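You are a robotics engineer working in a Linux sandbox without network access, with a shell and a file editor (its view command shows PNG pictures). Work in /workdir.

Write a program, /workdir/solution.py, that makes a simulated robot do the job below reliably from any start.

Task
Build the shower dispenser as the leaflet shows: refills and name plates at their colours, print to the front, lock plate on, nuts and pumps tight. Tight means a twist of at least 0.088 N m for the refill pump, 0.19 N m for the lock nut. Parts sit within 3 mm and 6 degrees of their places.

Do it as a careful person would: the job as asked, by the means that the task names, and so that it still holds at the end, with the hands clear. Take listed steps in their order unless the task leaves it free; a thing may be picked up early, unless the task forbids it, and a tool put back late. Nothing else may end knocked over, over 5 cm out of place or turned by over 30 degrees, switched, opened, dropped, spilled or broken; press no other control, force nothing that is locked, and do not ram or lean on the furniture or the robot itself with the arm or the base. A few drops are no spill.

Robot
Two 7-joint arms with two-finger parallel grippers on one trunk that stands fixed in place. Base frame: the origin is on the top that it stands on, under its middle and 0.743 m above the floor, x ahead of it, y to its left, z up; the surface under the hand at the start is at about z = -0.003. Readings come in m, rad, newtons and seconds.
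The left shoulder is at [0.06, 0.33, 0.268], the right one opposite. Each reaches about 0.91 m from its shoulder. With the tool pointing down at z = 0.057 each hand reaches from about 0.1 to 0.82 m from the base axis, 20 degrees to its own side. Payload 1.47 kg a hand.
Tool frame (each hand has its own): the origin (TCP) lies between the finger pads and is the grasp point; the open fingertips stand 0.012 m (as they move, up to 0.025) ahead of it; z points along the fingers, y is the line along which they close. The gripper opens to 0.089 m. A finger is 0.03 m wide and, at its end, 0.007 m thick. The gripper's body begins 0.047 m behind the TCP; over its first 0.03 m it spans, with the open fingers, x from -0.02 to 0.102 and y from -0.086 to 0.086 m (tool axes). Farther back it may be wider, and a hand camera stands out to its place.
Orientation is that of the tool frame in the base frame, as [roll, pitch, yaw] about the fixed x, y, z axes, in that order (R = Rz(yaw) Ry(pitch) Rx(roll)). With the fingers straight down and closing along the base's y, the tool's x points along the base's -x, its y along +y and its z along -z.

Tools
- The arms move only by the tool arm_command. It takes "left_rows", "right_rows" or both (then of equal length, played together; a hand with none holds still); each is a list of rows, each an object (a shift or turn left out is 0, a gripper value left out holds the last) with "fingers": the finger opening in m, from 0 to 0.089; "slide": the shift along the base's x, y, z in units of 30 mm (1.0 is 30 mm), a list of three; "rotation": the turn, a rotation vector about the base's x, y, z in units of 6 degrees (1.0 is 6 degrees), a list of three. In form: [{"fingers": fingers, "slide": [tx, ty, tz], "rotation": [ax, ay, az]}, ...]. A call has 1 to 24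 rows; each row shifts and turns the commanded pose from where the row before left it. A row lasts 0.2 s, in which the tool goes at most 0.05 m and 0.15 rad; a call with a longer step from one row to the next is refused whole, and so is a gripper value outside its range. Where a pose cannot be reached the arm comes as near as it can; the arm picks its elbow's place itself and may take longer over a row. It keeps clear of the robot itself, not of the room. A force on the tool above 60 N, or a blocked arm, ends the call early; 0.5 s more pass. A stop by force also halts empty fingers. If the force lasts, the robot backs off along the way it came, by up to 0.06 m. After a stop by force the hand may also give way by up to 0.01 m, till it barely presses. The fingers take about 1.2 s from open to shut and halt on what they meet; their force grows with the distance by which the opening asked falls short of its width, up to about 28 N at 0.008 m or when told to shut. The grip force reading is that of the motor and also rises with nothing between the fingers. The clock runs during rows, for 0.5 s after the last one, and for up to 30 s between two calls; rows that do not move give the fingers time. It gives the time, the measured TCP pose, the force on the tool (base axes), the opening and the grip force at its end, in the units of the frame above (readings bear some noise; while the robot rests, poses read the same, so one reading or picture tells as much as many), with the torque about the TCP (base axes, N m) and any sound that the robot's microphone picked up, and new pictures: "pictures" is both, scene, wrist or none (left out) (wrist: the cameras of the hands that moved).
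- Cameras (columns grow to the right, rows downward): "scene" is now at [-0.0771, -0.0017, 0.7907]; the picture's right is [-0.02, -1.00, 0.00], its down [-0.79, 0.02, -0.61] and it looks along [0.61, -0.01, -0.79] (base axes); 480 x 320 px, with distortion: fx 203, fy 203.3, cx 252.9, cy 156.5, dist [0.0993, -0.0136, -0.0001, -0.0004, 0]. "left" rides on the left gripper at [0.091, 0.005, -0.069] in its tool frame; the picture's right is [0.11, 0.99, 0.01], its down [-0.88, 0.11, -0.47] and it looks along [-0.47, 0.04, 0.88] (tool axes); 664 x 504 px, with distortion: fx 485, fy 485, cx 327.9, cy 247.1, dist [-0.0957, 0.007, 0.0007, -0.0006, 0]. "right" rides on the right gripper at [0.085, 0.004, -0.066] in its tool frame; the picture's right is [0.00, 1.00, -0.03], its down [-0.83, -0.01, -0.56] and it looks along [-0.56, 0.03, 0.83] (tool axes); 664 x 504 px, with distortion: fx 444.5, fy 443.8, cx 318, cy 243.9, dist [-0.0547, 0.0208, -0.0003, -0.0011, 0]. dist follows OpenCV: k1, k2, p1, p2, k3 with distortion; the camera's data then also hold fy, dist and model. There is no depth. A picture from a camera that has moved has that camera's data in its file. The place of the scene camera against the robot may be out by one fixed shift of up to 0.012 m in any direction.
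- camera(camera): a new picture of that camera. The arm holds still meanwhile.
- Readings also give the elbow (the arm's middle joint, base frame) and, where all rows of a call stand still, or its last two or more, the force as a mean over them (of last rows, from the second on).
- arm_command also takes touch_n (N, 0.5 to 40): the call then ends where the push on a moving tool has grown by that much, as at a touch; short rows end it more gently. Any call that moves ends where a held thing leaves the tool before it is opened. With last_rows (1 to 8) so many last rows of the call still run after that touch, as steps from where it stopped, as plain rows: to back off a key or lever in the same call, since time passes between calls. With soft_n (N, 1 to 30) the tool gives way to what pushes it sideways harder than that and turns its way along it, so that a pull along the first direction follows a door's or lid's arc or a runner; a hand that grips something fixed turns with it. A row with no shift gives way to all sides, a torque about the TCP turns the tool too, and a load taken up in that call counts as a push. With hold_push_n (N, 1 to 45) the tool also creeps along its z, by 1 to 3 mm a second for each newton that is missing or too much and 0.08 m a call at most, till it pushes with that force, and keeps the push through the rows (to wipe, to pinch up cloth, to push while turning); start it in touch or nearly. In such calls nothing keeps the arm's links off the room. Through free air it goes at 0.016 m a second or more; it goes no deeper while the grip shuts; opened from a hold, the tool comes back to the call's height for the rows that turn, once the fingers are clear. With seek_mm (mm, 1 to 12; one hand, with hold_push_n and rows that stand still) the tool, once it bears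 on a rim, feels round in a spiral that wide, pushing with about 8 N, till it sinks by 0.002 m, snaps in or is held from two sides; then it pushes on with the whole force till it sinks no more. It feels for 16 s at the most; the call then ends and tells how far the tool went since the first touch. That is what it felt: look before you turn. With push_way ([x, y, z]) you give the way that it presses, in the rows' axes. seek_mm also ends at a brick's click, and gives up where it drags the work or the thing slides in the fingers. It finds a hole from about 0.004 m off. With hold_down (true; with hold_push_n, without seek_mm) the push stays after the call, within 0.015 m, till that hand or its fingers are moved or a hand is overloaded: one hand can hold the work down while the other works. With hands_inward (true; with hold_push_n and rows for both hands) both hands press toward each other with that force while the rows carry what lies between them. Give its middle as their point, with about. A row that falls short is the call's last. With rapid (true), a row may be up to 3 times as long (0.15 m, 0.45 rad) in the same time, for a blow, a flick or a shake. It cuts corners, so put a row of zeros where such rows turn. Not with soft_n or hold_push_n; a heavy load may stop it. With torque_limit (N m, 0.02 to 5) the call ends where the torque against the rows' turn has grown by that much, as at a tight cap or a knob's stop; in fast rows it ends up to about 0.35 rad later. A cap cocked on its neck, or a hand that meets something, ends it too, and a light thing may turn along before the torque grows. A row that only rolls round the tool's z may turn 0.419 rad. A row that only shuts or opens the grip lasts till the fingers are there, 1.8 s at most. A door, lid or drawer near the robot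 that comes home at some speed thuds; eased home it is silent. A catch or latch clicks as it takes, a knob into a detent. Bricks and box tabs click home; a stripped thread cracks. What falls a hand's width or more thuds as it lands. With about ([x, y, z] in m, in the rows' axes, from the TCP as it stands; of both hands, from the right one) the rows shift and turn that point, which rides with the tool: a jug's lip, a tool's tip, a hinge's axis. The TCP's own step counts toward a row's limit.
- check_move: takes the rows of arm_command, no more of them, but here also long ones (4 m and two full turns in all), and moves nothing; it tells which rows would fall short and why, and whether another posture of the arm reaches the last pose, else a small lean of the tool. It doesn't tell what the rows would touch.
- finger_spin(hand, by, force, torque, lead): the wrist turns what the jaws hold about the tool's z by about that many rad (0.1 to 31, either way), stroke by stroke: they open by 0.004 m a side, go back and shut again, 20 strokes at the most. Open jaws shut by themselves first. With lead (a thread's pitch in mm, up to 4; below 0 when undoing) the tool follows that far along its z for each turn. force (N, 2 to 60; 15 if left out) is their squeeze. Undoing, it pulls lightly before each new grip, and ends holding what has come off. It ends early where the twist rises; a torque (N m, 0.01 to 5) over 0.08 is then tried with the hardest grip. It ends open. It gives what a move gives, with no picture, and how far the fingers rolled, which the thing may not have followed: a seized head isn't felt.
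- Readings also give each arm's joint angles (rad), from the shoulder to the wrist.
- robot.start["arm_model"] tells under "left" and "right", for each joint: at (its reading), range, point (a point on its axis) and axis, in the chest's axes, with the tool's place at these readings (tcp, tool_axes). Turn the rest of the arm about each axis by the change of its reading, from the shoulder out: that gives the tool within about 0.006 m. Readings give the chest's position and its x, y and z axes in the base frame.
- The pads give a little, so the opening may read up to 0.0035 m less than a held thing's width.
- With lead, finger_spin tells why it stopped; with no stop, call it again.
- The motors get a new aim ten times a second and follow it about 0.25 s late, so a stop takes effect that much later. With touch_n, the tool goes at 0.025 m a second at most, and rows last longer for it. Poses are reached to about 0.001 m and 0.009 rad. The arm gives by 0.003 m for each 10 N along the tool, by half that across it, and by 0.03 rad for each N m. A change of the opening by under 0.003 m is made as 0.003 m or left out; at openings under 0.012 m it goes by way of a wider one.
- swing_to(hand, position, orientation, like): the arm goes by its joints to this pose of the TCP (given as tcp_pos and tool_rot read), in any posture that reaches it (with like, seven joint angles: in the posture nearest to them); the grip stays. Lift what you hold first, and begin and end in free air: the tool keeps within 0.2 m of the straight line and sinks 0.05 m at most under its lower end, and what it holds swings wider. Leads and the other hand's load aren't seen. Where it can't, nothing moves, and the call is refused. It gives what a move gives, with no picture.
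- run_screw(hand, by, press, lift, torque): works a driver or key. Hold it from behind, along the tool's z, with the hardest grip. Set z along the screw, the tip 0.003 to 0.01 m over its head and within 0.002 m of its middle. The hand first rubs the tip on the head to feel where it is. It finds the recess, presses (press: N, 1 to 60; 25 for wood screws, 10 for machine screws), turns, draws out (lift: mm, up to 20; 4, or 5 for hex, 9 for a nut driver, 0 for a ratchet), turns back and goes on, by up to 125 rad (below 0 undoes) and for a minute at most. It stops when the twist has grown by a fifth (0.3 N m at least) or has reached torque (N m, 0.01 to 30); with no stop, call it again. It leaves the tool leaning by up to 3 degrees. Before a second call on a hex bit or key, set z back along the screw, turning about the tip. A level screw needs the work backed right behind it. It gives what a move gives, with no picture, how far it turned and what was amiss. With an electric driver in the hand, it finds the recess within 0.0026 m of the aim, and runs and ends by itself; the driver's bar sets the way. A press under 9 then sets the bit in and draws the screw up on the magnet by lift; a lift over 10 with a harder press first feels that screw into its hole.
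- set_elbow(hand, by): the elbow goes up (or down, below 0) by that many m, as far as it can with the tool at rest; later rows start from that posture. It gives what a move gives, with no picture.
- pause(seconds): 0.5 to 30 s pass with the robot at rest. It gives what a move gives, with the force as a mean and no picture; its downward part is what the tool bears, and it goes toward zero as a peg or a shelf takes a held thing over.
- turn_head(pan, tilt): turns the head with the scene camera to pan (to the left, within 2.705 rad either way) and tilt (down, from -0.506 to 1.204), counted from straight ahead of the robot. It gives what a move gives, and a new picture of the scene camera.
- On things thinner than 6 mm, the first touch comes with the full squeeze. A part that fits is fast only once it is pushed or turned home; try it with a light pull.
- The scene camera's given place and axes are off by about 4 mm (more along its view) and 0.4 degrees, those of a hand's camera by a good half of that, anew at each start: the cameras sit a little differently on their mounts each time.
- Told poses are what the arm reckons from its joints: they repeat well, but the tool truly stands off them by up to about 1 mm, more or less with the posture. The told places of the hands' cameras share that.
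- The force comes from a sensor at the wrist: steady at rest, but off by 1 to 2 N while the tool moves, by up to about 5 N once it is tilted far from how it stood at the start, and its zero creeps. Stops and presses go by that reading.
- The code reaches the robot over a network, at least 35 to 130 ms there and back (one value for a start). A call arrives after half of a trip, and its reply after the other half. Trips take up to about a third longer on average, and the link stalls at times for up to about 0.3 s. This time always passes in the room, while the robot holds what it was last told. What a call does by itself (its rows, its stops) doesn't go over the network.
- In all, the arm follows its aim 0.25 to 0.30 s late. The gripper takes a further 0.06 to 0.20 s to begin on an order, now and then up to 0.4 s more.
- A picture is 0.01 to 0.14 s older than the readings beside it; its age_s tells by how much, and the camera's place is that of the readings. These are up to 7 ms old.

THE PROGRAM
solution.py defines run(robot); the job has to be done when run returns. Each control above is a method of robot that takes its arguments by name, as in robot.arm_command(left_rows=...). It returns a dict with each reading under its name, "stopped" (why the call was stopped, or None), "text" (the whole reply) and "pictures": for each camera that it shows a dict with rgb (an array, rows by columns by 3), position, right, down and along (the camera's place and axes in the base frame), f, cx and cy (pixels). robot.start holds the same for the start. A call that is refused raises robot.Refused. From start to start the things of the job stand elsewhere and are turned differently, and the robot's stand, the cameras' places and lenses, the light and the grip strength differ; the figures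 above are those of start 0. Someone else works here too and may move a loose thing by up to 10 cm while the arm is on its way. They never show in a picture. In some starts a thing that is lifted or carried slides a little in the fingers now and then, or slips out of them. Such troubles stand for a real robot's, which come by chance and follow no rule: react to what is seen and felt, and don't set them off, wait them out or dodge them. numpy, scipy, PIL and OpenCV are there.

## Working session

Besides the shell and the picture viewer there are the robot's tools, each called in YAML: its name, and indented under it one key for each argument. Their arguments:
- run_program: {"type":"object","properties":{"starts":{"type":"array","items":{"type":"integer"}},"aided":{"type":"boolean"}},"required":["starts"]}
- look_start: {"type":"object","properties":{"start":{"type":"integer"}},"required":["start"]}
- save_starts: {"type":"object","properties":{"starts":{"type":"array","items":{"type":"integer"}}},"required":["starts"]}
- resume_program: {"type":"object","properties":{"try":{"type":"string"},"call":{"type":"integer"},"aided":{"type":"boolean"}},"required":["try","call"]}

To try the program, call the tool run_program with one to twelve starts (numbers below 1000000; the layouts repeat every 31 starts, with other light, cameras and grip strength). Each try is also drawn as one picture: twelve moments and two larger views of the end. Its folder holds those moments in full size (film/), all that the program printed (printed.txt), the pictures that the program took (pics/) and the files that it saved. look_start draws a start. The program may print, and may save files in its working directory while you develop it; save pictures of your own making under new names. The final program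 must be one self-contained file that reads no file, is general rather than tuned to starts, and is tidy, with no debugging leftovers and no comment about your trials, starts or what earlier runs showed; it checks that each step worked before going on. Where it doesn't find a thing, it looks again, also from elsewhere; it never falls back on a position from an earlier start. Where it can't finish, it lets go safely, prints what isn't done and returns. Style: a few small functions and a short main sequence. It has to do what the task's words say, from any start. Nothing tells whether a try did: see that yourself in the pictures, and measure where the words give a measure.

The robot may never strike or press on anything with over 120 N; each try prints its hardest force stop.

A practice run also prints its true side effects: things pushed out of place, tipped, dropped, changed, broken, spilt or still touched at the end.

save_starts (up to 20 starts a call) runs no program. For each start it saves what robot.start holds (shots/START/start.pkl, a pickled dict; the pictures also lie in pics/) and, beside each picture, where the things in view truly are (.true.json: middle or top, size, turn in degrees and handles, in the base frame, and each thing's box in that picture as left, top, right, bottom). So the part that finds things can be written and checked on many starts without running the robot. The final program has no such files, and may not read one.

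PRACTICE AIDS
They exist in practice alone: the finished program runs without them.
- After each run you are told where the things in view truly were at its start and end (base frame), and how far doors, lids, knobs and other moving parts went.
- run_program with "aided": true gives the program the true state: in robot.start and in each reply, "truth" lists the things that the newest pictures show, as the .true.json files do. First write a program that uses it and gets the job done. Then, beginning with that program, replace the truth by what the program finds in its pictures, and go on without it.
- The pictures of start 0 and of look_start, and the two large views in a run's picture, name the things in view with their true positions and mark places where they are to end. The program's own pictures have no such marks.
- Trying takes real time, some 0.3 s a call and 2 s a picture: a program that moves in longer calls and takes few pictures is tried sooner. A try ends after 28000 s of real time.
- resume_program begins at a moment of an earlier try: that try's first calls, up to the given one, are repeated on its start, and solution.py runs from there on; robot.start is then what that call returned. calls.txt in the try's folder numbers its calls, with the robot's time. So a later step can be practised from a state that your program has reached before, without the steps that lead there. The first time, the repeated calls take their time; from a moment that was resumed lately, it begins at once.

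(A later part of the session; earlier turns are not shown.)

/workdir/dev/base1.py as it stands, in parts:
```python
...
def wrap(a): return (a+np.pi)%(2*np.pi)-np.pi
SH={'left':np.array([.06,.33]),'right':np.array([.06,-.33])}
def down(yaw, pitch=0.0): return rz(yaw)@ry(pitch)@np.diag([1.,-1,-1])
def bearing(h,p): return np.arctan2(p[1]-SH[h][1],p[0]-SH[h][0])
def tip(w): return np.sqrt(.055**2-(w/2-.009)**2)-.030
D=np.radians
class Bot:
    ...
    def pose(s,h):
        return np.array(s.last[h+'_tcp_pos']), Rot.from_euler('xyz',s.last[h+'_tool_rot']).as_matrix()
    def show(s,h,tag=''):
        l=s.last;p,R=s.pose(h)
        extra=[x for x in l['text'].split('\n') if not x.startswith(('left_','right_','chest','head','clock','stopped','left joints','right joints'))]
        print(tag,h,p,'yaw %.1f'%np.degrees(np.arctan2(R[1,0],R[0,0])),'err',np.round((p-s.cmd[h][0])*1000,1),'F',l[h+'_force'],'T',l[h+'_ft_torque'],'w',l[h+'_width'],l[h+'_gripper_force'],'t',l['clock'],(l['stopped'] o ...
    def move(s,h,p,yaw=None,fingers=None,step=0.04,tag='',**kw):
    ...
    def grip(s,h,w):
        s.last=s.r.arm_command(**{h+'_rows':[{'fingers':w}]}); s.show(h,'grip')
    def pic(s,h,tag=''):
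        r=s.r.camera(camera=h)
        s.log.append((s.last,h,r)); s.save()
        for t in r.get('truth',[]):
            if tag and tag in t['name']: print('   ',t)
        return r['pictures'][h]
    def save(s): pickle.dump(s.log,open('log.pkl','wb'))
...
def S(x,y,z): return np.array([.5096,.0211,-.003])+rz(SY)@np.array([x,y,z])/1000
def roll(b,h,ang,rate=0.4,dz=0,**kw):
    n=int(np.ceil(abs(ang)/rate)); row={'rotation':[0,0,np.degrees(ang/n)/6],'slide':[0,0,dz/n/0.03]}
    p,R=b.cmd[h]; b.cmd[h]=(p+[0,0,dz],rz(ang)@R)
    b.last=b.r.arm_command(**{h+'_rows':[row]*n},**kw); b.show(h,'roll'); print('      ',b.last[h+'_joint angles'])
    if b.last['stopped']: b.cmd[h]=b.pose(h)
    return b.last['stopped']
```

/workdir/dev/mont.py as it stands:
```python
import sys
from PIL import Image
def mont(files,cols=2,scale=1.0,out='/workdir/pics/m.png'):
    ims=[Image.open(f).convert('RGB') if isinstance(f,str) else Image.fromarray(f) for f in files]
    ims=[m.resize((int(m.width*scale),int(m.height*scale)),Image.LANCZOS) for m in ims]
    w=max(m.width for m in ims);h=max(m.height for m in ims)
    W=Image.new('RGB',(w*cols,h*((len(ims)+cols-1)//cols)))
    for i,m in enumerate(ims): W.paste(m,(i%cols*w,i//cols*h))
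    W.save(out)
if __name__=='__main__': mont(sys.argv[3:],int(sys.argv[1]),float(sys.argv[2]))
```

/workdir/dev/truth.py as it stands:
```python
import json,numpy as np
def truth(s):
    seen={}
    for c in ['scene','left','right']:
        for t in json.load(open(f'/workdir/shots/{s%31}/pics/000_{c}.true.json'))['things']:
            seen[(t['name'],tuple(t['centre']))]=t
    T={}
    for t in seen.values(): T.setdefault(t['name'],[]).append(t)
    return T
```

```bash
cd /workdir && grep -v "0.629\|0.462\|^       \[" runs/016_start0/printed.txt | cut -c1-230; ls runs/016_start0/pics; python3 dev/mont.py 2 0.9 runs/016_start0/pics/*.png
```

```text
 left [0.5091 0.021  0.1888] yaw 173.8 err [-0.8  0.2 -1.5] F [-0.1, 0.0, -0.1] T [-0.01, -0.02, 0.01] w 0.0356 0.1 t 354.5  []
roll left [0.5094 0.0205 0.1892] yaw -6.0 err [-0.5 -0.3 -1.1] F [0.3, -0.1, -0.1] T [0.0, 0.06, 0.01] w 0.0356 0.2 t 356.9  []
 left [0.5087 0.0209 0.1456] yaw -6.2 err [-0.9 -0.2 -1.7] F [-0.2, -0.1, 0.1] T [0.01, -0.02, 0.01] w 0.0356 0.1 t 358.1  []
grip left [0.5088 0.0209 0.1457] yaw -6.2 err [-0.8 -0.2 -1.6] F [0.0, 0.2, 0.5] T [-0.08, 0.02, 0.01] w 0.0304 28.0 t 359.4  []
roll left [0.509  0.0212 0.1454] yaw -51.5 err [-0.6  0.1 -1.9] F [-0.5, 2.3, 0.8] T [0.0, -0.03, 0.02] w 0.0304 27.7 t 361.6  []
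roll left [0.5094 0.0213 0.1453] yaw -96.3 err [-0.2  0.2 -2. ] F [0.1, 2.4, 0.2] T [0.03, -0.06, 0.02] w 0.0304 28.3 t 363.9  []
roll left [0.5094 0.0213 0.1449] yaw -141.4 err [-0.2  0.2 -2.4] F [2.8, 0.0, 0.4] T [0.02, -0.04, 0.03] w 0.0304 27.7 t 366.2  []
roll left [0.5093 0.0208 0.1443] yaw 173.7 err [-0.3 -0.3 -3. ] F [2.9, 0.3, 0.0] T [-0.03, 0.03, 0.01] w 0.0304 27.6 t 368.6  []
    {'name': 'refill pump', 'centre': [0.512, 0.02, 0.114], 'size': [0.03, 0.037, 0.089], 'yaw': 85.0, 'tilt': 0, 'foot_top_z': [0.07, 0.159]}
grip left [0.5091 0.0208 0.1459] yaw 173.7 err [-0.5 -0.3 -1.4] F [0.0, -0.1, 0.4] T [0.01, 0.0, 0.01] w 0.0356 0.1 t 370.0  []
 left [0.5083 0.0205 0.1869] yaw 173.7 err [-1.3 -0.6 -1. ] F [0.1, -0.1, 0.2] T [0.0, 0.02, 0.0] w 0.0356 0.0 t 371.1  []
roll left [0.5087 0.0205 0.1868] yaw -6.0 err [-0.9 -0.6 -1.1] F [-0.1, 0.1, 0.3] T [-0.02, -0.02, 0.01] w 0.0356 0.1 t 373.4  []
 left [0.5091 0.0202 0.1438] yaw -6.3 err [-0.5 -0.9 -1.1] F [-0.2, -0.1, 0.2] T [0.01, -0.02, 0.02] w 0.0356 0.1 t 374.6  []
grip left [0.5092 0.0206 0.144 ] yaw -6.3 err [-0.4 -0.5 -0.9] F [-0.5, 0.8, 0.4] T [0.02, -0.06, 0.02] w 0.0304 28.1 t 376.1  []
roll left [0.509  0.0204 0.1437] yaw -51.0 err [-0.6 -0.7 -1.2] F [0.3, 0.4, 0.2] T [-0.01, 0.01, 0.01] w 0.0304 28.3 t 378.3  []
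roll left [0.5088 0.0204 0.1433] yaw -96.2 err [-0.8 -0.7 -1.6] F [0.0, -0.1, 0.4] T [0.02, 0.04, 0.0] w 0.0304 28.4 t 380.6  []
roll left [0.5087 0.0209 0.1431] yaw -141.0 err [-0.9 -0.2 -1.8] F [1.2, -1.2, 0.1] T [-0.07, -0.01, 0.0] w 0.0304 27.9 t 383.6  []
roll left [0.5086 0.0212 0.1428] yaw 174.1 err [-1.   0.1 -2.1] F [0.0, -0.9, 0.0] T [0.0, 0.03, 0.03] w 0.0304 28.4 t 385.9  []
    {'name': 'refill pump', 'centre': [0.506, 0.021, 0.113], 'size': [0.03, 0.037, 0.089], 'yaw': -95.0, 'tilt': 0, 'foot_top_z': [0.068, 0.158]}
grip left [0.5088 0.021  0.1435] yaw 173.9 err [-0.8 -0.1 -1.4] F [-0.2, 0.1, 0.2] T [-0.03, -0.02, 0.02] w 0.0356 0.0 t 387.9  []
 left [0.5084 0.0209 0.1844] yaw 173.9 err [-1.2 -0.2 -1.1] F [-0.3, 0.0, 0.2] T [-0.01, -0.02, 0.0] w 0.0356 0.1 t 388.9  []
roll left [0.5083 0.021  0.1847] yaw -5.6 err [-1.3 -0.1 -0.8] F [0.1, -0.1, 0.0] T [-0.01, 0.02, 0.0] w 0.0356 0.0 t 391.2  []
 left [0.5085 0.0208 0.1415] yaw -5.9 err [-1.1 -0.3 -1. ] F [-0.3, -0.1, 0.4] T [-0.02, -0.03, 0.01] w 0.0356 0.0 t 392.5  []
grip left [0.5085 0.021  0.1411] yaw -5.9 err [-1.1 -0.1 -1.4] F [0.4, 0.0, 0.1] T [-0.04, 0.03, 0.01] w 0.0304 27.6 t 393.7  []
roll left [0.5084 0.0213 0.141 ] yaw -50.9 err [-1.2  0.2 -1.5] F [0.2, -0.4, 0.3] T [0.03, 0.05, 0.0] w 0.0304 27.7 t 396.0  []
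roll left [0.5085 0.0215 0.1407] yaw -95.7 err [-1.1  0.4 -1.8] F [0.0, 1.2, -1.9] T [0.0, -0.04, -0.02] w 0.0304 27.6 t 399.0  []
roll left [0.5086 0.0213 0.1406] yaw -99.2 err [-1.   0.2 -1.9] F [-0.7, 2.0, -0.1] T [-0.01, 0.02, -0.03] w 0.0304 28.0 t 400.1 stopped in row 3 (left hand): the torque grew by the amount asked; the commanded pose is now the mea 
    {'name': 'refill pump', 'centre': [0.509, 0.024, 0.112], 'size': [0.03, 0.037, 0.089], 'yaw': 172.0, 'tilt': 0, 'foot_top_z': [0.068, 0.157]}
roll left [0.5086 0.0213 0.1406] yaw -101.3 err [0. 0. 0.] F [-1.1, 1.2, 2.2] T [0.0, -0.01, 0.05] w 0.0304 27.6 t 401.8  []
roll left [0.5086 0.0213 0.1406] yaw -103.7 err [0. 0. 0.] F [-0.7, 1.0, 2.7] T [0.05, 0.03, 0.07] w 0.0304 27.6 t 402.7  []
roll left [0.5086 0.0213 0.1406] yaw -105.7 err [0. 0. 0.] F [-1.1, 1.3, 2.9] T [0.0, -0.02, 0.07] w 0.0304 27.6 t 403.6  []
roll left [0.5086 0.0213 0.1406] yaw -108.1 err [0. 0. 0.] F [-1.0, 1.3, 3.1] T [-0.03, 0.04, 0.09] w 0.0304 27.8 t 404.4  []
roll left [0.5087 0.0213 0.1405] yaw -110.4 err [ 0.1  0.  -0.1] F [-1.4, 0.9, 3.2] T [0.04, -0.01, 0.08] w 0.0304 28.0 t 405.3  []
roll left [0.5089 0.0215 0.1405] yaw -112.5 err [ 0.3  0.2 -0.1] F [-0.9, 1.1, 2.6] T [0.04, 0.0, 0.14] w 0.0304 28.0 t 406.2  []
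roll left [0.5094 0.0219 0.1404] yaw -114.1 err [ 0.8  0.6 -0.2] F [1.6, 0.0, 1.8] T [-0.01, 0.0, 0.56] w 0.0304 27.8 t 407.0  []
    {'name': 'refill pump', 'centre': [0.511, 0.024, 0.112], 'size': [0.03, 0.037, 0.089], 'yaw': 157.0, 'tilt': 0, 'foot_top_z': [0.067, 0.157]}
223_left.json
223_left.png
233_left.json
233_left.png
244_left.json
244_left.png
254_left.json
254_left.png
262_left.json
262_left.png
```

View /workdir/pics/m.png

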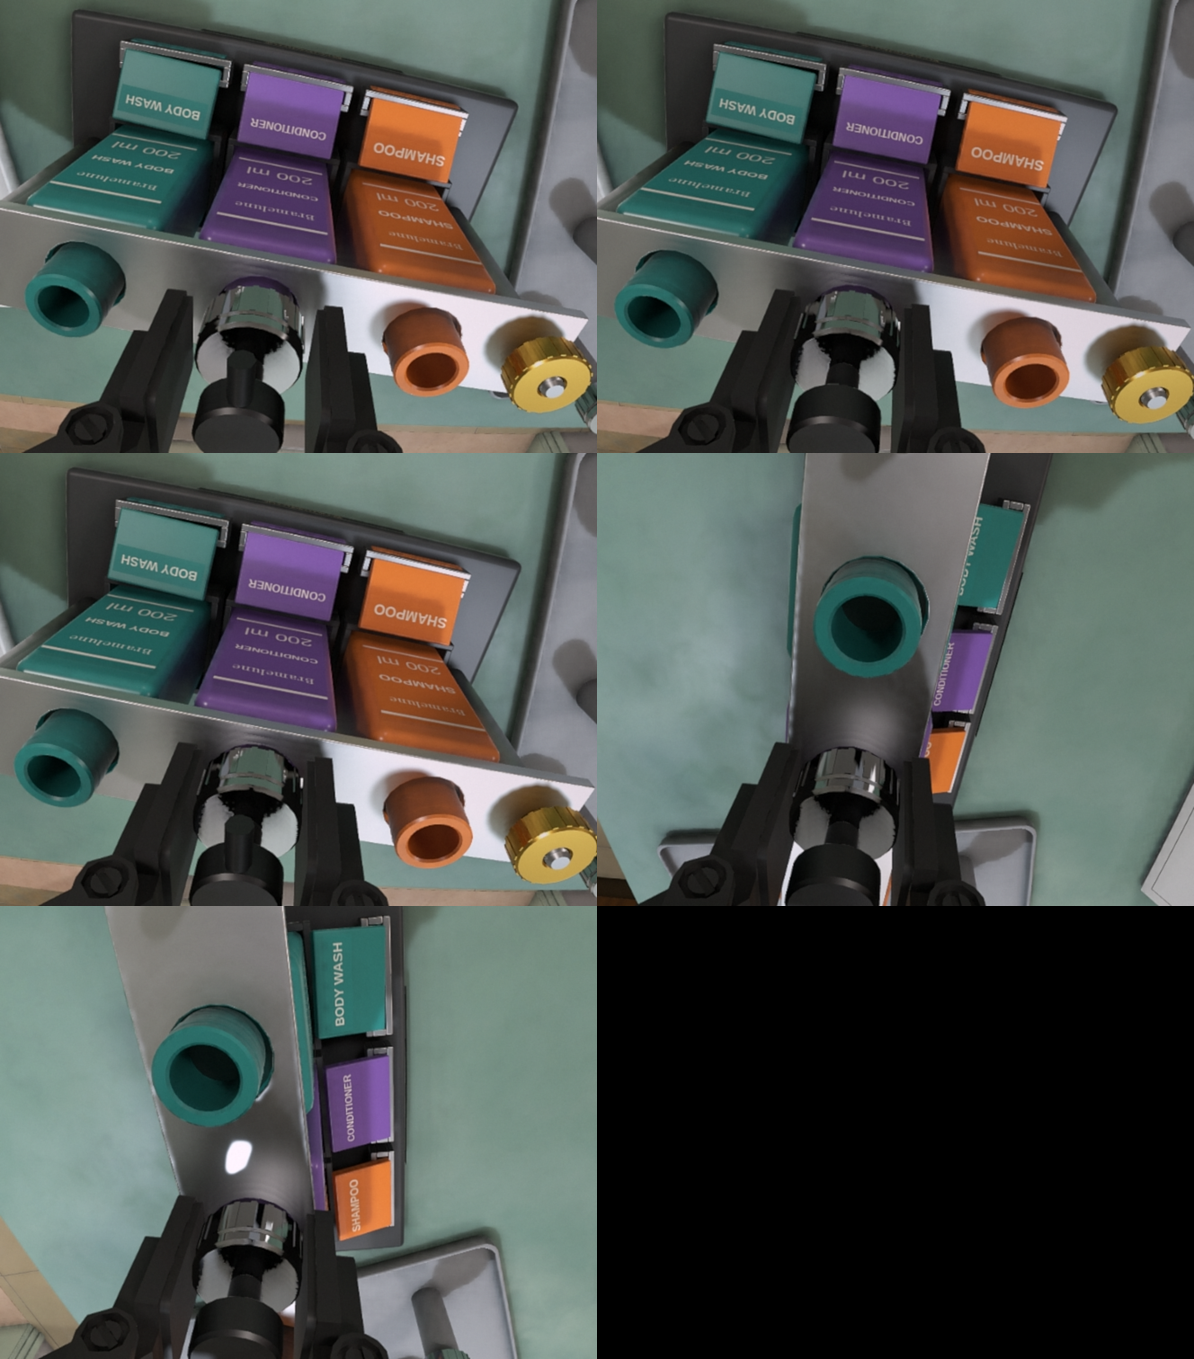

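```bash
cd /workdir && tail -2 runs/016_start0/calls.txt; cat dev/base1.py > solution.py; cat >> solution.py <<'E'
def run(robot):
    b=Bot(robot);h='left'
    b.grip(h,0.04); b.z(h,0.24)
    b.move(h,[.4588,.2027,.24],D(-158),fingers=0.045)
    b.z(h,0.060+tip(.03))
    b.grip(h,0)
    b.z(h,0.17,step=0.01)
    b.z(h,0.245)
    b.move(h,S(-56,0,248),D(21.4))
    b.move(h,S(-56,0,136+50+30.5))
    b.move(h,S(-56,0,115+30.5),touch_n=3,step=0.004,tag='insert')
    b.pic(h,'refill pump')
    z=.1295+tip(.03)
    for k in range(6):
        stop=roll(b,h,-np.pi,rate=0.14,torque_limit=0.06)
        if stop: break
        b.grip(h,0.036)
        b.z(h,z+0.038)
        roll(b,h,np.pi)
        b.z(h,z,step=0.02)
        b.grip(h,0.028)
    b.pic(h,'refill pump')
    for i in range(25):
        roll(b,h,-0.02,rate=0.04)
        if b.last[h+'_ft_torque'][2]>0.2: break
    b.pic(h,'refill pump')
E
```

```text
216 407.0 s arm_command
217 407.2 s camera
```

resume_program:
  try: "016_start0"
  call: 217
  aided: true

```text
start 0: the program ran to its end; ended at 496 s after 46 calls; force stops 0; side effects: triple pump2 is still touched; picture: runs/017_start0/film.png
truly, at the start (base frame, m): dispenser stand middle [0.497, 0.024, 0.064], turned -102.0 degrees; shampoo refill middle [0.453, -0.269, 0.06], turned 56.0 degrees; shampoo plate middle [0.529, -0.191, 0.016], turned -89.0 degrees; conditioner refill middle [0.539, -0.302, 0.06], turned -58.0 degrees; conditioner plate middle [0.475, -0.184, 0.016], turned 89.0 degrees; body wash refill middle [0.375, -0.295, 0.06], turned 3.0 degrees; body wash plate middle [0.368, -0.192, 0.016], turned -91.0 degrees; lock plate middle [0.533, 0.33, 0.015], turned -13.0 degrees; lock nut middle [0.553, 0.265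, 0.008], turned 67.0 degrees; lock nut middle [0.49, 0.285, 0.008], turned 121.0 degrees; refill pump middle [0.629, 0.214, 0.049], turned 78.0 degrees; refill pump middle [0.545, 0.209, 0.049], turned 118.0 degrees; refill pump middle [0.462, 0.204, 0.049], turned 112.0 degrees; shower dispenser leaflet middle [0.198, 0.042, 0.129], turned 85.0 degrees; bottle tray middle [0.467, -0.236, 0.004], turned 92.0 degrees; pump tray middle [0.538, 0.267, 0.031], turned 93.0 degrees
truly, at the end (base frame, m): dispenser stand middle [0.496, 0.024, 0.064], turned -101.0 degrees; shampoo refill middle [0.521, 0.076, 0.069], turned -103.0 degrees; conditioner refill middle [0.509, 0.021, 0.069], turned -103.0 degrees; body wash refill middle [0.499, -0.035, 0.069], turned -101.0 degrees; body wash plate middle [0.459, -0.027, 0.028], turned -103.0 degrees; lock plate middle [0.509, 0.021, 0.111], turned -102.0 degrees; lock nut middle [0.529, 0.116, 0.121], turned -35.0 degrees; lock nut middle [0.49, 0.285, 0.008], turned 121.0 degrees; refill pump middle [0.511, 0.024, 0.112], turned 157.0 degrees; refill pump middle [0.524, 0.075, 0.112], turned 78.0 degrees; pump tray middle [0.539, 0.267, 0.031], turned 93.0 degrees; yellow t-shirt middle [0.311, -0.46, 0.029], its own corners (two of the hem, then the upper outer ends) [[0.311, -0.381, -0.002], [0.315, -0.453, -0.002], [0.21, -0.503, -0.002], [0.391, -0.41, -0.002]], the middle of its top edge [0.284, -0.542, 0.002], 20% lying open; shower dispenser leaflet middle [0.203, 0.032, 0.129], turned 84.0 degrees; bottle tray middle [0.466, -0.236, 0.004], turned 92.0 degrees
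0.4 -0.6 -0.1] F [-0.1, 0.1, 0.5] T [-0.03, 0.0, 0.01] w 0.0304 16.9 t 480.0  []
roll left [0.5206 0.0758 0.1526] yaw -160.0 err [-0.1  0.  -1.6] F [1.5, -0.6, 0.3] T [-0.03, -0.05, 0.0] w 0.0304 16.7 t 485.2  []
       [-1.625, -0.564, 1.969, 1.908, 0.599, 1.073, -2.7]
grip left [0.5208 0.0752 0.1548] yaw -160.0 err [ 0.1 -0.6  0.6] F [0.1, -0.3, 0.1] T [0.03, 0.01, 0.02] w 0.036 0.0 t 486.3  []
 left [0.5208 0.076  0.1923] yaw -160.0 err [0.1 0.2 0.1] F [0.2, 0.1, 0.2] T [-0.01, 0.03, 0.0] w 0.036 0.0 t 487.3  []
roll left [0.5203 0.0756 0.192 ] yaw 20.0 err [-0.4 -0.2 -0.2] F [0.0, -0.3, 0.3] T [0.04, 0.01, 0.01] w 0.036 0.1 t 489.6  []
       [-1.499, -1.035, 1.508, 1.794, 1.031, 1.51, 0.195]
 left [0.5202 0.0752 0.1541] yaw 19.7 err [-0.5 -0.6 -0.1] F [-0.1, 0.0, 0.1] T [-0.01, -0.01, 0.02] w 0.036 0.1 t 490.6  []
grip left [0.5201 0.0752 0.154 ] yaw 19.7 err [-0.6 -0.6 -0.2] F [-0.1, 0.1, 0.4] T [-0.02, -0.02, 0.02] w 0.0304 17.5 t 492.1  []
roll left [0.5201 0.0759 0.1538] yaw -12.7 err [-0.6  0.1 -0.4] F [-0.3, 1.0, 0.1] T [0.05, -0.03, -0.04] w 0.0304 17.8 t 493.9 stopped in row 5 (left hand): the torque grew by the amount asked; the commanded pose is now the mea []
       [-1.499, -1.0, 1.613, 1.854, 1.023, 1.382, -0.368]
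    {'name': 'refill pump', 'centre': [0.629, 0.214, 0.049], 'size': [0.03, 0.037, 0.089], 'yaw': 78.0, 'tilt': 0, 'foot_top_z': [0.004, 0.094]}
    {'name': 'refill pump', 'centre': [0.511, 0.024, 0.112], 'size': [0.03, 0.037, 0.089], 'yaw': 157.0, 'tilt': 0, 'foot_top_z': [0.067, 0.157]}
    {'name': 'refill pump', 'centre': [0.524, 0.075, 0.112], 'size': [0.03, 0.037, 0.089], 'yaw': 80.0, 'tilt': 0, 'foot_top_z': [0.067, 0.157]}
roll left [0.5201 0.076  0.1538] yaw -13.6 err [0.  0.1 0. ] F [0.1, 0.3, 0.3] T [0.03, 0.01, 0.07] w 0.0304 17.0 t 494.9  []
       [-1.499, -0.997, 1.614, 1.855, 1.021, 1.381, -0.384]
roll left [0.52   0.0761 0.1538] yaw -14.3 err [-0.1  0.2  0. ] F [-0.5, 0.3, 0.4] T [0.0, -0.02, 0.22] w 0.0304 17.4 t 495.7  []
       [-1.499, -0.995, 1.616, 1.855, 1.019, 1.379, -0.394]
    {'name': 'refill pump', 'centre': [0.629, 0.214, 0.049], 'size': [0.03, 0.037, 0.089], 'yaw': 78.0, 'tilt': 0, 'foot_top_z': [0.004, 0.094]}
    {'name': 'refill pump', 'centre': [0.511, 0.024, 0.112], 'size': [0.03, 0.037, 0.089], 'yaw': 157.0, 'tilt': 0, 'foot_top_z': [0.067, 0.157]}
    {'name': 'refill pump', 'centre': [0.524, 0.075, 0.112], 'size': [0.03, 0.037, 0.089], 'yaw': 78.0, 'tilt': 0, 'foot_top_z': [0.067, 0.157]}
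```

```bash
cd /workdir && grep -v "0.629\|0.462" runs/017_start0/printed.txt | cut -c1-200 | head -40; python3 - <<'E'
import pickle
L=pickle.load(open('runs/017_start0/log.pkl','rb'))
print(L[-1][0]['text'])
E
```

```text
grip left [0.5084 0.0217 0.1393] yaw -115.1 err [-1.  -0.2 -0.9] F [-0.2, 0.1, -0.1] T [-0.02, -0.03, 0.02] w 0.0396 0.1 t 408.2  []
 left [0.5083 0.0209 0.2398] yaw -115.1 err [-1.1 -1.  -0.2] F [-0.2, -0.3, -0.1] T [0.03, -0.03, 0.01] w 0.0396 0.1 t 409.5  []
 left [0.4582 0.2018 0.2399] yaw -159.1 err [-0.6 -0.9 -0.1] F [0.0, -0.1, 0.3] T [0.0, 0.01, 0.01] w 0.0456 0.1 t 411.4  []
 left [0.4577 0.2017 0.0847] yaw -158.9 err [-1.1 -1.   0. ] F [0.1, -0.4, 0.3] T [0.04, 0.03, 0.02] w 0.0456 0.1 t 412.8  []
grip left [0.4578 0.202  0.0847] yaw -158.9 err [-1.  -0.7  0. ] F [-0.1, -0.1, 0.6] T [0.0, 0.0, 0.02] w 0.0304 27.8 t 414.3  []
 left [0.4583 0.2019 0.1708] yaw -158.9 err [-0.5 -0.8  0.8] F [0.0, -0.3, -0.3] T [0.03, 0.01, 0.0] w 0.0304 28.1 t 416.7  []
 left [0.4583 0.2019 0.2449] yaw -158.9 err [-0.5 -0.8 -0.1] F [0.3, 0.2, -0.2] T [-0.03, 0.05, 0.0] w 0.0304 27.7 t 417.8  []
 left [0.5197 0.075  0.2451] yaw 20.2 err [-1.1 -1.   0.1] F [0.2, -0.3, -0.5] T [0.04, 0.02, 0.02] w 0.0304 27.4 t 423.0  []
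 left [0.5208 0.0757 0.213 ] yaw 20.1 err [-0.  -0.3 -0.5] F [-0.3, 0.0, -0.3] T [-0.01, -0.03, 0.0] w 0.0304 27.4 t 423.9  []
insert left [0.5207 0.0758 0.1592] yaw 20.1 err [-0.1 -0.2 16.7] F [-0.5, 0.1, 0.8] T [-0.03, 0.01, 0.0] w 0.0304 28.0 t 427.7 stopped in row 16 (left hand): the force on the tool changed by as much a
    {'name': 'refill pump', 'centre': [0.511, 0.024, 0.112], 'size': [0.03, 0.037, 0.089], 'yaw': 157.0, 'tilt': 0, 'foot_top_z': [0.067, 0.157]}
    {'name': 'refill pump', 'centre': [0.517, 0.074, 0.124], 'size': [0.03, 0.037, 0.089], 'yaw': -69.0, 'tilt': 0, 'foot_top_z': [0.079, 0.169]}
roll left [0.5202 0.0755 0.1585] yaw -159.6 err [-0.5 -0.3 -0.7] F [-0.1, -0.4, -0.2] T [0.06, -0.01, 0.01] w 0.0304 27.6 t 433.3  []
       [-1.695, -0.482, 2.068, 1.901, 0.487, 1.054, -2.616]
grip left [0.5201 0.0756 0.1593] yaw -159.5 err [-0.6 -0.2  0.1] F [0.0, -0.2, 0.1] T [0.03, 0.0, 0.0] w 0.0364 0.0 t 434.3  []
 left [0.5201 0.0754 0.1921] yaw -159.6 err [-0.6 -0.4 -0.1] F [0.2, -0.1, -0.3] T [0.01, 0.04, 0.02] w 0.0364 0.1 t 435.2  []
roll left [0.5202 0.075  0.1925] yaw 20.5 err [-0.5 -0.8  0.3] F [0.0, -0.3, 0.2] T [0.04, 0.0, 0.0] w 0.0364 0.0 t 437.4  []
       [-1.496, -0.951, 1.564, 1.799, 0.956, 1.443, 0.241]
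 left [0.5201 0.0759 0.1538] yaw 20.1 err [-0.6  0.1 -0.4] F [-0.1, -0.4, 0.1] T [0.06, -0.01, 0.01] w 0.0364 0.1 t 438.5  []
grip left [0.5202 0.0754 0.1542] yaw 20.0 err [-0.5 -0.4  0. ] F [0.1, -0.4, 0.3] T [0.01, 0.01, 0.0] w 0.0304 17.6 t 440.0  []
roll left [0.5214 0.0757 0.1529] yaw -160.0 err [ 0.7 -0.1 -1.3] F [3.7, 0.4, -0.1] T [-0.01, -0.11, 0.02] w 0.0304 18.2 t 446.4  []
       [-1.677, -0.506, 2.046, 1.909, 0.525, 1.044, -2.649]
grip left [0.5203 0.0755 0.154 ] yaw -160.0 err [-0.4 -0.3 -0.2] F [-0.2, 0.0, -0.1] T [-0.01, -0.02, 0.0] w 0.0356 0.1 t 447.5  []
 left [0.5204 0.0748 0.1919] yaw -160.1 err [-0.3 -1.  -0.3] F [-0.3, 0.0, 0.1] T [-0.01, -0.02, 0.01] w 0.0356 0.0 t 448.4  []
roll left [0.5203 0.0753 0.1922] yaw 20.2 err [-0.4 -0.5  0. ] F [-0.1, -0.4, 0.4] T [0.03, -0.01, 0.02] w 0.0356 0.1 t 450.7  []
       [-1.494, -0.965, 1.553, 1.801, 0.974, 1.454, 0.229]
 left [0.52   0.0758 0.1543] yaw 20.2 err [-0.7  0.   0.1] F [-0.1, 0.0, 0.4] T [0.0, -0.01, 0.02] w 0.0356 0.0 t 451.8  []
grip left [0.5205 0.0751 0.1542] yaw 20.2 err [-0.2 -0.7  0. ] F [0.1, -0.4, 0.4] T [0.0, -0.01, 0.01] w 0.0304 18.1 t 453.2  []
roll left [0.5208 0.0759 0.1528] yaw -160.0 err [ 0.1  0.1 -1.4] F [3.1, -1.5, 0.1] T [-0.03, -0.08, 0.02] w 0.0304 17.9 t 458.9  []
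       [-1.669, -0.517, 2.032, 1.909, 0.539, 1.051, -2.66]
grip left [0.52   0.0754 0.154 ] yaw -160.0 err [-0.7 -0.4 -0.2] F [-0.1, 0.0, 0.0] T [-0.01, -0.01, 0.01] w 0.0356 0.1 t 460.5  []
 left [0.52   0.0755 0.1917] yaw -160.1 err [-0.7 -0.3 -0.5] F [0.0, 0.0, -0.1] T [0.0, 0.02, 0.01] w 0.0356 0.0 t 461.4  []
roll left [0.5205 0.0756 0.1921] yaw 20.5 err [-0.2 -0.2 -0.1] F [-0.3, 0.0, 0.2] T [0.0, -0.04, 0.01] w 0.0356 0.0 t 463.6  []
       [-1.497, -0.99, 1.539, 1.798, 0.991, 1.47, 0.225]
 left [0.5204 0.0758 0.1541] yaw 20.3 err [-0.3  0.  -0.1] F [0.1, -0.1, -0.2] T [0.01, 0.01, 0.02] w 0.0356 0.2 t 464.7  []
grip left [0.5204 0.0754 0.1544] yaw 20.2 err [-0.3 -0.4  0.2] F [0.0, -0.3, 0.5] T [0.02, -0.04, 0.0] w 0.0304 17.3 t 465.9  []
roll left [0.5206 0.0755 0.1529] yaw -159.9 err [-0.1 -0.3 -1.3] F [1.4, -1.0, 0.1] T [0.0, 0.01, 0.0] w 0.0304 16.8 t 472.4  []
       [-1.646, -0.545, 1.997, 1.904, 0.571, 1.068, -2.677]
grip left [0.5205 0.0755 0.1547] yaw -159.9 err [-0.2 -0.3  0.5] F [-0.3, -0.4, 0.2] T [0.06, -0.03, 0.01] w 0.036 0.1 t 474.7  []
 left [0.5195 0.0751 0.192 ] yaw -160.0 err [-1.2 -0.7 -0.2] F [-0.2, -0.3, -0.4] T [0.02, -0.02, 0.0] w 0.036 0.1 t 475.6  []
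clock: 495.7
left_tcp_pos: [0.52, 0.0761, 0.1538]
left_tool_rot: [-3.138, 0.0, -0.25]
left_force: [-0.5, 0.3, 0.4]
left_ft_torque: [0.0, -0.02, 0.22]
left_width: 0.0304
left_gripper_force: 17.4
left_joint angles: [-1.499, -0.995, 1.616, 1.855, 1.019, 1.379, -0.394]
left_elbow: [0.0948, 0.0798, 0.426]
right_tcp_pos: [0.421, -0.3497, 0.2999]
right_tool_rot: [3.136, 0.0, 2.09]
right_force: [-0.2, -0.2, 0.4]
right_ft_torque: [0.04, -0.03, 0.0]
right_width: 0.0472
right_gripper_force: 0.1
right_joint angles: [-0.035, -0.403, -0.017, 2.229, -0.003, 1.311, -2.14]
right_elbow: [-0.0069, -0.3289, 0.558]
left joints allow a turn about the tool's z of: [2.967, -3.491]
chest position: [0.0, -0.0, 0.2681]
chest axes: [[1.0, 0.0, 0.0], [0.0, 1.0, 0.0], [0.0, 0.0, 1.0]]
head pan, tilt: [-0.021, 0.913]
```

```bash
cd /workdir && python3 - <<'E'
import sys; sys.path.insert(0,'dev')
from truth import *
import pickle
np.set_printoptions(precision=3,suppress=True,linewidth=160)
for s in range(31):
    T=truth(s); L=T['shower dispenser leaflet'][0]
    out=[]
    a=np.radians(L['yaw']); ex=np.array([np.cos(a),np.sin(a)]); ey=np.array([np.sin(a),-np.cos(a)])
    for n in ['shampoo plate','conditioner plate','body wash plate']:
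        for t in T.get(n,[]):
            b=np.radians(t['yaw']); c=np.array(t['centre'][:2])+0.115*np.array([np.sin(b),-np.cos(b)])-L['centre'][:2]
            if c@ey<0.14: out.append((round(c@ex,3),round(c@ey,3)))
    t=T['dispenser stand'][0]; b=np.radians(t['yaw']); c=np.array(t['centre'][:2])+0.155*np.array([np.sin(b),-np.cos(b)])-L['centre'][:2]
    st=pickle.load(open(f'shots/{s}/start.pkl','rb'))
    print(s,L['centre'],L['size'],L['yaw'],L['tilt'],np.array(out).tolist(),'stand cam %.3f'%(c@ey),st['left_tcp_pos'],st['right_tcp_pos'])
print(set(k for s in range(31) for k in truth(s)))
m=st['arm_model']
for h in m:
    print(h,m[h])
E
```

```text
0 [0.198, 0.042, 0.129] [0.42, 0.193, 0.265] 85.0 0 [[-0.226, 0.075]] stand cam 0.146 [0.3662, 0.1377, 0.3331] [0.4099, -0.2146, 0.3232]
1 [0.179, 0.022, 0.127] [0.42, 0.193, 0.265] 87.0 0 [[-0.193, 0.099]] stand cam 0.182 [0.4185, 0.1973, 0.2847] [0.4328, -0.162, 0.2661]
2 [0.192, 0.032, 0.126] [0.42, 0.193, 0.265] 89.0 0 [] stand cam 0.341 [0.4501, 0.1084, 0.2498] [0.4089, -0.3149, 0.3368]
3 [0.233, -0.028, 0.131] [0.42, 0.193, 0.265] 82.0 0 [] stand cam 0.360 [0.3786, 0.0994, 0.3496] [0.3895, -0.2494, 0.3213]
4 [0.188, 0.012, 0.131] [0.42, 0.193, 0.265] 80.0 0 [] stand cam 0.208 [0.3722, 0.121, 0.3173] [0.3966, -0.2379, 0.29]
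5 [0.183, 0.014, 0.127] [0.42, 0.193, 0.265] 89.0 0 [] stand cam 0.160 [0.4558, 0.0813, 0.2489] [0.3964, -0.2391, 0.2822]
6 [0.222, -0.008, 0.131] [0.42, 0.193, 0.265] 94.0 0 [[-0.155, 0.066]] stand cam 0.361 [0.4471, 0.2509, 0.2609] [0.4297, -0.173, 0.2626]
7 [0.213, 0.045, 0.132] [0.42, 0.193, 0.265] 86.0 0 [[-0.204, 0.128]] stand cam 0.342 [0.4001, 0.2329, 0.2907] [0.4847, -0.0986, 0.2599]
8 [0.183, -0.009, 0.125] [0.42, 0.193, 0.265] 89.0 0 [] stand cam 0.329 [0.3697, 0.1288, 0.3344] [0.4225, -0.1891, 0.289]
9 [0.209, 0.026, 0.128] [0.42, 0.193, 0.265] 81.0 0 [] stand cam 0.310 [0.4023, 0.2271, 0.2597] [0.5012, -0.0929, 0.2758]
10 [0.19, 0.072, 0.13] [0.42, 0.193, 0.265] 86.0 0 [[-0.243, 0.095]] stand cam 0.487 [0.4418, 0.1359, 0.2848] [0.3689, -0.1319, 0.3111]
11 [0.226, -0.061, 0.131] [0.42, 0.193, 0.265] 87.0 0 [] stand cam 0.378 [0.4093, 0.2168, 0.2739] [0.41, -0.2145, 0.2901]
12 [0.203, 0.037, 0.124] [0.42, 0.193, 0.265] 93.0 0 [[-0.27, 0.083]] stand cam 0.176 [0.3886, 0.0485, 0.3091] [0.4198, -0.2704, 0.2961]
13 [0.19, 0.013, 0.123] [0.42, 0.193, 0.265] 90.0 0 [[-0.143, 0.136]] stand cam 0.398 [0.4005, 0.2311, 0.2986] [0.3861, -0.0633, 0.3332]
14 [0.19, 0.006, 0.127] [0.42, 0.193, 0.265] 89.0 0 [[-0.208, 0.125]] stand cam 0.300 [0.3605, 0.1534, 0.3167] [0.373, -0.12, 0.3427]
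15 [0.219, 0.021, 0.131] [0.42, 0.193, 0.265] 83.0 0 [] stand cam 0.410 [0.3396, 0.1953, 0.3393] [0.4293, -0.1728, 0.3082]
16 [0.203, 0.059, 0.131] [0.42, 0.193, 0.265] 88.0 0 [] stand cam 0.354 [0.3466, 0.1829, 0.351] [0.4481, -0.1152, 0.2654]
17 [0.24, 0.074, 0.126] [0.42, 0.193, 0.265] 81.0 0 [] stand cam 0.280 [0.4286, 0.1759, 0.2779] [0.5496, -0.3298, 0.2778]
18 [0.217, -0.004, 0.131] [0.42, 0.193, 0.265] 106.0 0 [] stand cam 0.402 [0.3807, 0.0919, 0.2866] [0.4181, -0.2884, 0.331]
19 [0.202, 0.006, 0.124] [0.42, 0.193, 0.265] 91.0 0 [] stand cam 0.212 [0.4291, 0.2471, 0.3127] [0.431, -0.1691, 0.2444]
20 [0.194, 0.064, 0.129] [0.42, 0.193, 0.265] 86.0 0 [[-0.162, 0.056]] stand cam 0.153 [0.4186, 0.197, 0.2627] [0.3837, -0.078, 0.3059]
21 [0.206, -0.03, 0.125] [0.42, 0.193, 0.265] 98.0 0 [[-0.255, 0.132], [-0.211, 0.062]] stand cam 0.519 [0.418, 0.1985, 0.2978] [0.427, -0.1772, 0.2484]
22 [0.181, -0.044, 0.127] [0.42, 0.193, 0.265] 92.0 0 [[-0.268, 0.067]] stand cam 0.267 [0.4404, 0.1426, 0.2587] [0.4122, -0.2104, 0.2823]
23 [0.21, -0.026, 0.128] [0.42, 0.193, 0.265] 97.0 0 [] stand cam 0.267 [0.4405, 0.142, 0.2609] [0.3651, -0.1428, 0.3478]
24 [0.171, 0.017, 0.126] [0.42, 0.193, 0.265] 84.0 0 [] stand cam 0.440 [0.3774, 0.2681, 0.3507] [0.4605, -0.0447, 0.3462]
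25 [0.189, 0.045, 0.128] [0.42, 0.193, 0.265] 79.0 0 [] stand cam 0.300 [0.3705, 0.1264, 0.3167] [0.4231, -0.1869, 0.3123]
26 [0.242, 0.105, 0.132] [0.42, 0.193, 0.265] 84.0 0 [[-0.24, 0.131], [-0.21, 0.056]] stand cam 0.380 [0.3661, 0.1386, 0.3477] [0.4418, -0.138, 0.2621]
27 [0.2, 0.07, 0.132] [0.42, 0.193, 0.265] 86.0 0 [[-0.177, 0.056]] stand cam 0.248 [0.386, 0.2556, 0.3504] [0.4485, -0.1135, 0.2624]
28 [0.218, -0.019, 0.125] [0.42, 0.193, 0.265] 80.0 0 [[-0.262, 0.113]] stand cam 0.429 [0.3813, 0.0895, 0.2896] [0.3939, -0.2427, 0.273]
29 [0.204, -0.012, 0.128] [0.42, 0.193, 0.265] 92.0 0 [] stand cam 0.400 [0.387, 0.0589, 0.2905] [0.3797, -0.2637, 0.2956]
30 [0.217, 0.013, 0.128] [0.42, 0.193, 0.265] 81.0 0 [[-0.249, 0.105]] stand cam 0.415 [0.4424, 0.1347, 0.275] [0.4551, -0.2863, 0.2655]
{'conditioner refill', 'shower dispenser leaflet', 'shampoo refill', 'body wash refill', 'lock nut', 'lock plate', 'refill pump', 'body wash plate', 'pump tray', 'conditioner plate', 'yellow t-shirt', 'shampoo plate', 'bottle tray', 'dispenser stand'}
left {'at': [0.81699, -0.1686, -0.32132, 2.07712, -0.05655, 1.22749, -2.62218], 'range': [[-3.05433, 3.05433], [-2.02458, 2.05949], [-3.05433, 3.05433], [-0.05236, 3.15905], [-3.05433, 3.05433], [-1.65806, 3.10669], [-3.05433, 3.05433]], 'point': [[0.06, 0.33, 0.0], [0.06, 0.33, 0.0], [0.0264, 0.3658, 0.2889], [0.0721, 0.3414, 0.2972], [0.3768, 0.1724, 0.254], [0.3768, 0.1724, 0.254], [0.4426, 0.1348, 0.1568]], 'axis': [[0.0, 0.0, -1.0], [0.729, 0.6845, 0.0], [0.1148, -0.1223, -0.9858], [0.4786, 0.8764, -0.053], [-0.817, 0.4666, 0.3389], [0.496, 0.8683, 0.0002], [0.0019, -0.0013, 1.0]], 'slides': [False, False, False, False, False, False, False], 'tcp': [0.4423, 0.135, 0.007], 'tool_axes': [[-1.0, -0.0005, 0.0019], [-0.0005, 1.0, 0.0013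], [-0.0019, 0.0013, -1.0]]}
right {'at': [1.50727, -0.74875, -1.07931, 2.16089, -0.65206, 1.4296, -2.46598], 'range': [[-3.05433, 3.05433], [-2.02458, 2.05949], [-3.05433, 3.05433], [-0.05236, 3.15905], [-3.05433, 3.05433], [-1.65806, 3.10669], [-3.05433, 3.05433]], 'point': [[0.06, -0.33, 0.0], [0.06, -0.33, 0.0], [0.0473, -0.529, 0.2147], [0.0947, -0.5139, 0.2315], [0.3957, -0.3334, 0.2443], [0.3957, -0.3334, 0.2443], [0.4551, -0.286, 0.1473]], 'axis': [[0.0, 0.0, 1.0], [-0.998, 0.0634, 0.0], [-0.0432, -0.6793, 0.7326], [-0.43, 0.6745, 0.6001], [0.7733, 0.6182, -0.1408], [-0.6245, 0.781, -0.0009], [0.0005, -0.0007, -1.0]], 'slides': [False, False, False, False, False, False, False], 'tcp': [0.4551, -0.2861, -0.0025], 'tool_axes': [[-1.0, 0.0011, -0.0005], [0.0011, 1.0, -0.0007], [0.0005, -0.0007, -1.0]]}
```

View /workdir/runs/017_start0/film.png

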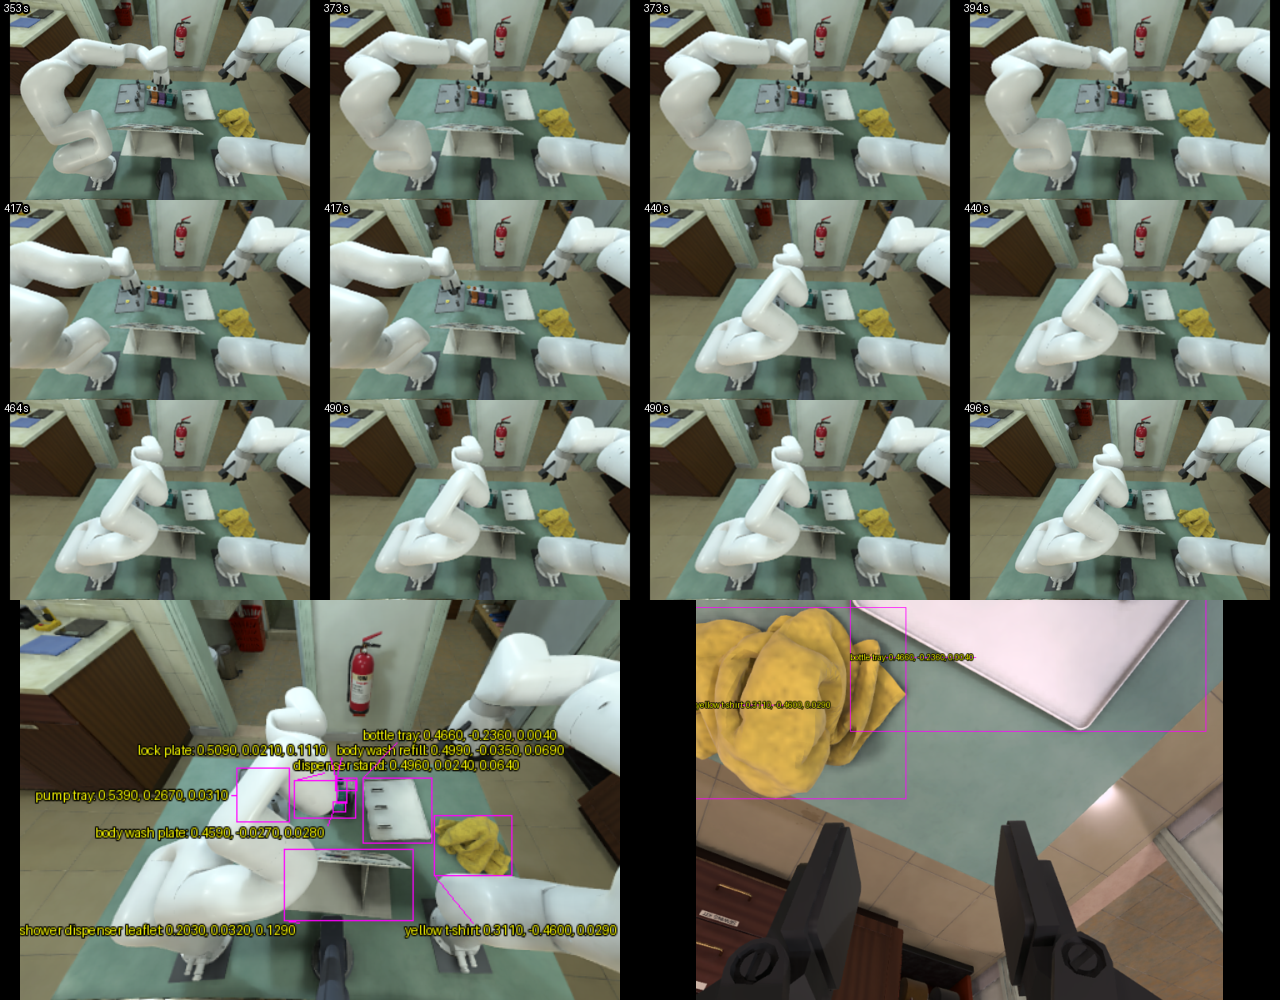

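```bash
cd /workdir && cat > dev/kin.py <<'E'
import numpy as np,pickle
from scipy.spatial.transform import Rotation as Rot
from scipy.optimize import least_squares
M=pickle.load(open('/workdir/shots/0/start.pkl','rb'))['arm_model']
def fk(h,q):
    m=M[h];R=np.eye(3);p=np.zeros(3)
    for a,pt,ax,x in zip(m['at'],m['point'],m['axis'],q):
        r=Rot.from_rotvec(np.array(ax)*(x-a)).as_matrix(); p=p+R@(pt-r@pt);R=R@r
    return p+R@m['tcp']+[0,0,.2681],R@np.array(m['tool_axes']).T
def planar(h,r,z):
    def f(x):
        p,R=fk(h,[0,x[0],0,x[1],0,x[2],0]);return [p[0]-.06-r,p[2]-z,R[0,2]]
    s=least_squares(f,[0.2,1.8,1.0]);x=s.x
    return np.array([0,x[0],0,x[1],0,x[2],0]),s.cost
if __name__=='__main__':
  for a,b in (((.3,.27),(.66,.27)),((.4,.27),(.6,.27)),((.3,.35),(.7,.17)),((.25,.3),(.5,.2)),((.3,.05),(.7,.05))):
    qa,ca=planar('left',*a);qb,cb=planar('left',*b)
    print(qa.round(2),qb.round(2),round(cb,7),[fk('left',qa+(qb-qa)*t)[0][[0,2]].round(3).tolist() for t in np.linspace(0,1,5)])
E
python3 dev/kin.py
cat dev/base1.py > solution.py; cat >> solution.py <<'E'
def run(robot):
    b=Bot(robot)
    mount={}
    for h in ('left','right'):
        c=robot.start['pictures'][h];p,R=b.pose(h)
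        mount[h]=(R.T@(c['position']-p),R.T@c['along'])
    st=[t for t in robot.start['truth'] if t['name']=='dispenser stand']
    def swing(h,p,yaw):
        p=np.array(p,float);d=p[:2]-SH[h];r=np.linalg.norm(d);rm=np.sqrt(.69**2-(p[2]-.021)**2)
        p[:2]=SH[h]+d*np.clip(r,.26,rm)/r
        sg=1 if h=='left' else -1; be=bearing(h,p); q7=np.clip(wrap(yaw-be),-2.9,2.9); yaw=be+q7
        b.cmd[h]=(p,down(yaw))
        try:
            b.last=robot.swing_to(hand=h,position=list(p),orientation=[np.pi,0,wrap(yaw)],like=[-sg*be,.2,0,1.8,0,1.,sg*q7])
            b.show(h,'swing'); print('    ',b.last[h+'_joint angles'],round(be,2),round(q7,2))
        except robot.Refused as e: print('REFUSED',e)
    def look(h,P,yaw,z):
        R=down(yaw);o,a=R@mount[h][0],R@mount[h][1]
        cam=np.array(P)+a*(z+o[2]-P[2])/a[2]
        p=cam-o
        if p[0]<0.36: p[2]=max(p[2],0.33)
        swing(h,p,yaw); r=robot.camera(camera=h); b.log.append((b.last,h,r))
        st.extend(t for t in r['truth'] if t['name']=='dispenser stand')
    for h in ('left','right'): b.z(h,0.34)
    swing('left',[.33,.5,.34],0)
    for h,sg in (('right',-1),('left',1)):
        look(h,[.33,0,0],0,.34)
        look(h,[.5,0,0],sg*D(90),.34)
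        look(h,[.5,0,0],-sg*D(90),.34)
        c=st[0]['centre']
        for a in (-45,45,135,-135): look(h,c,D(st[0]['yaw']+a),.21)
        for a in (90,0,-90): look(h,[.5,sg*.27,0],D(a),.34)
        for a in (-135,-45,45,135): look(h,[.5,sg*.26,0.03],D(a),.2)
        swing(h,[.33,sg*.5,.34],0)
    b.save()
E
```

```text
[ 0.   -0.62  0.    2.47  0.    1.29  0.  ] [0.   0.76 0.   0.82 0.   1.56 0.  ] 0.0 [[0.36, 0.27], [0.459, 0.321], [0.56, 0.336], [0.651, 0.318], [0.72, 0.27]]
[ 0.   -0.26  0.    2.19  0.    1.21  0.  ] [0.   0.44 0.   1.33 0.   1.37 0.  ] 0.0 [[0.46, 0.27], [0.514, 0.283], [0.566, 0.287], [0.615, 0.283], [0.66, 0.27]]
[ 0.   -0.6   0.    2.23  0.    1.51  0.  ] [0.   1.   0.   0.7  0.   1.44 0.  ] 0.0 [[0.36, 0.35], [0.476, 0.37], [0.593, 0.344], [0.693, 0.274], [0.76, 0.17]]
[ 0.   -0.81  0.    2.49  0.    1.46  0.  ] [0.   0.13 0.   1.97 0.   1.04 0.  ] 0.0 [[0.31, 0.3], [0.372, 0.298], [0.437, 0.281], [0.501, 0.248], [0.56, 0.2]]
[ 0.   -0.18  0.    2.85  0.    0.48  0.  ] [0.   1.05 0.   0.95 0.   1.14 0.  ] 0.0 [[0.36, 0.05], [0.492, 0.078], [0.608, 0.085], [0.7, 0.074], [0.76, 0.05]]
```

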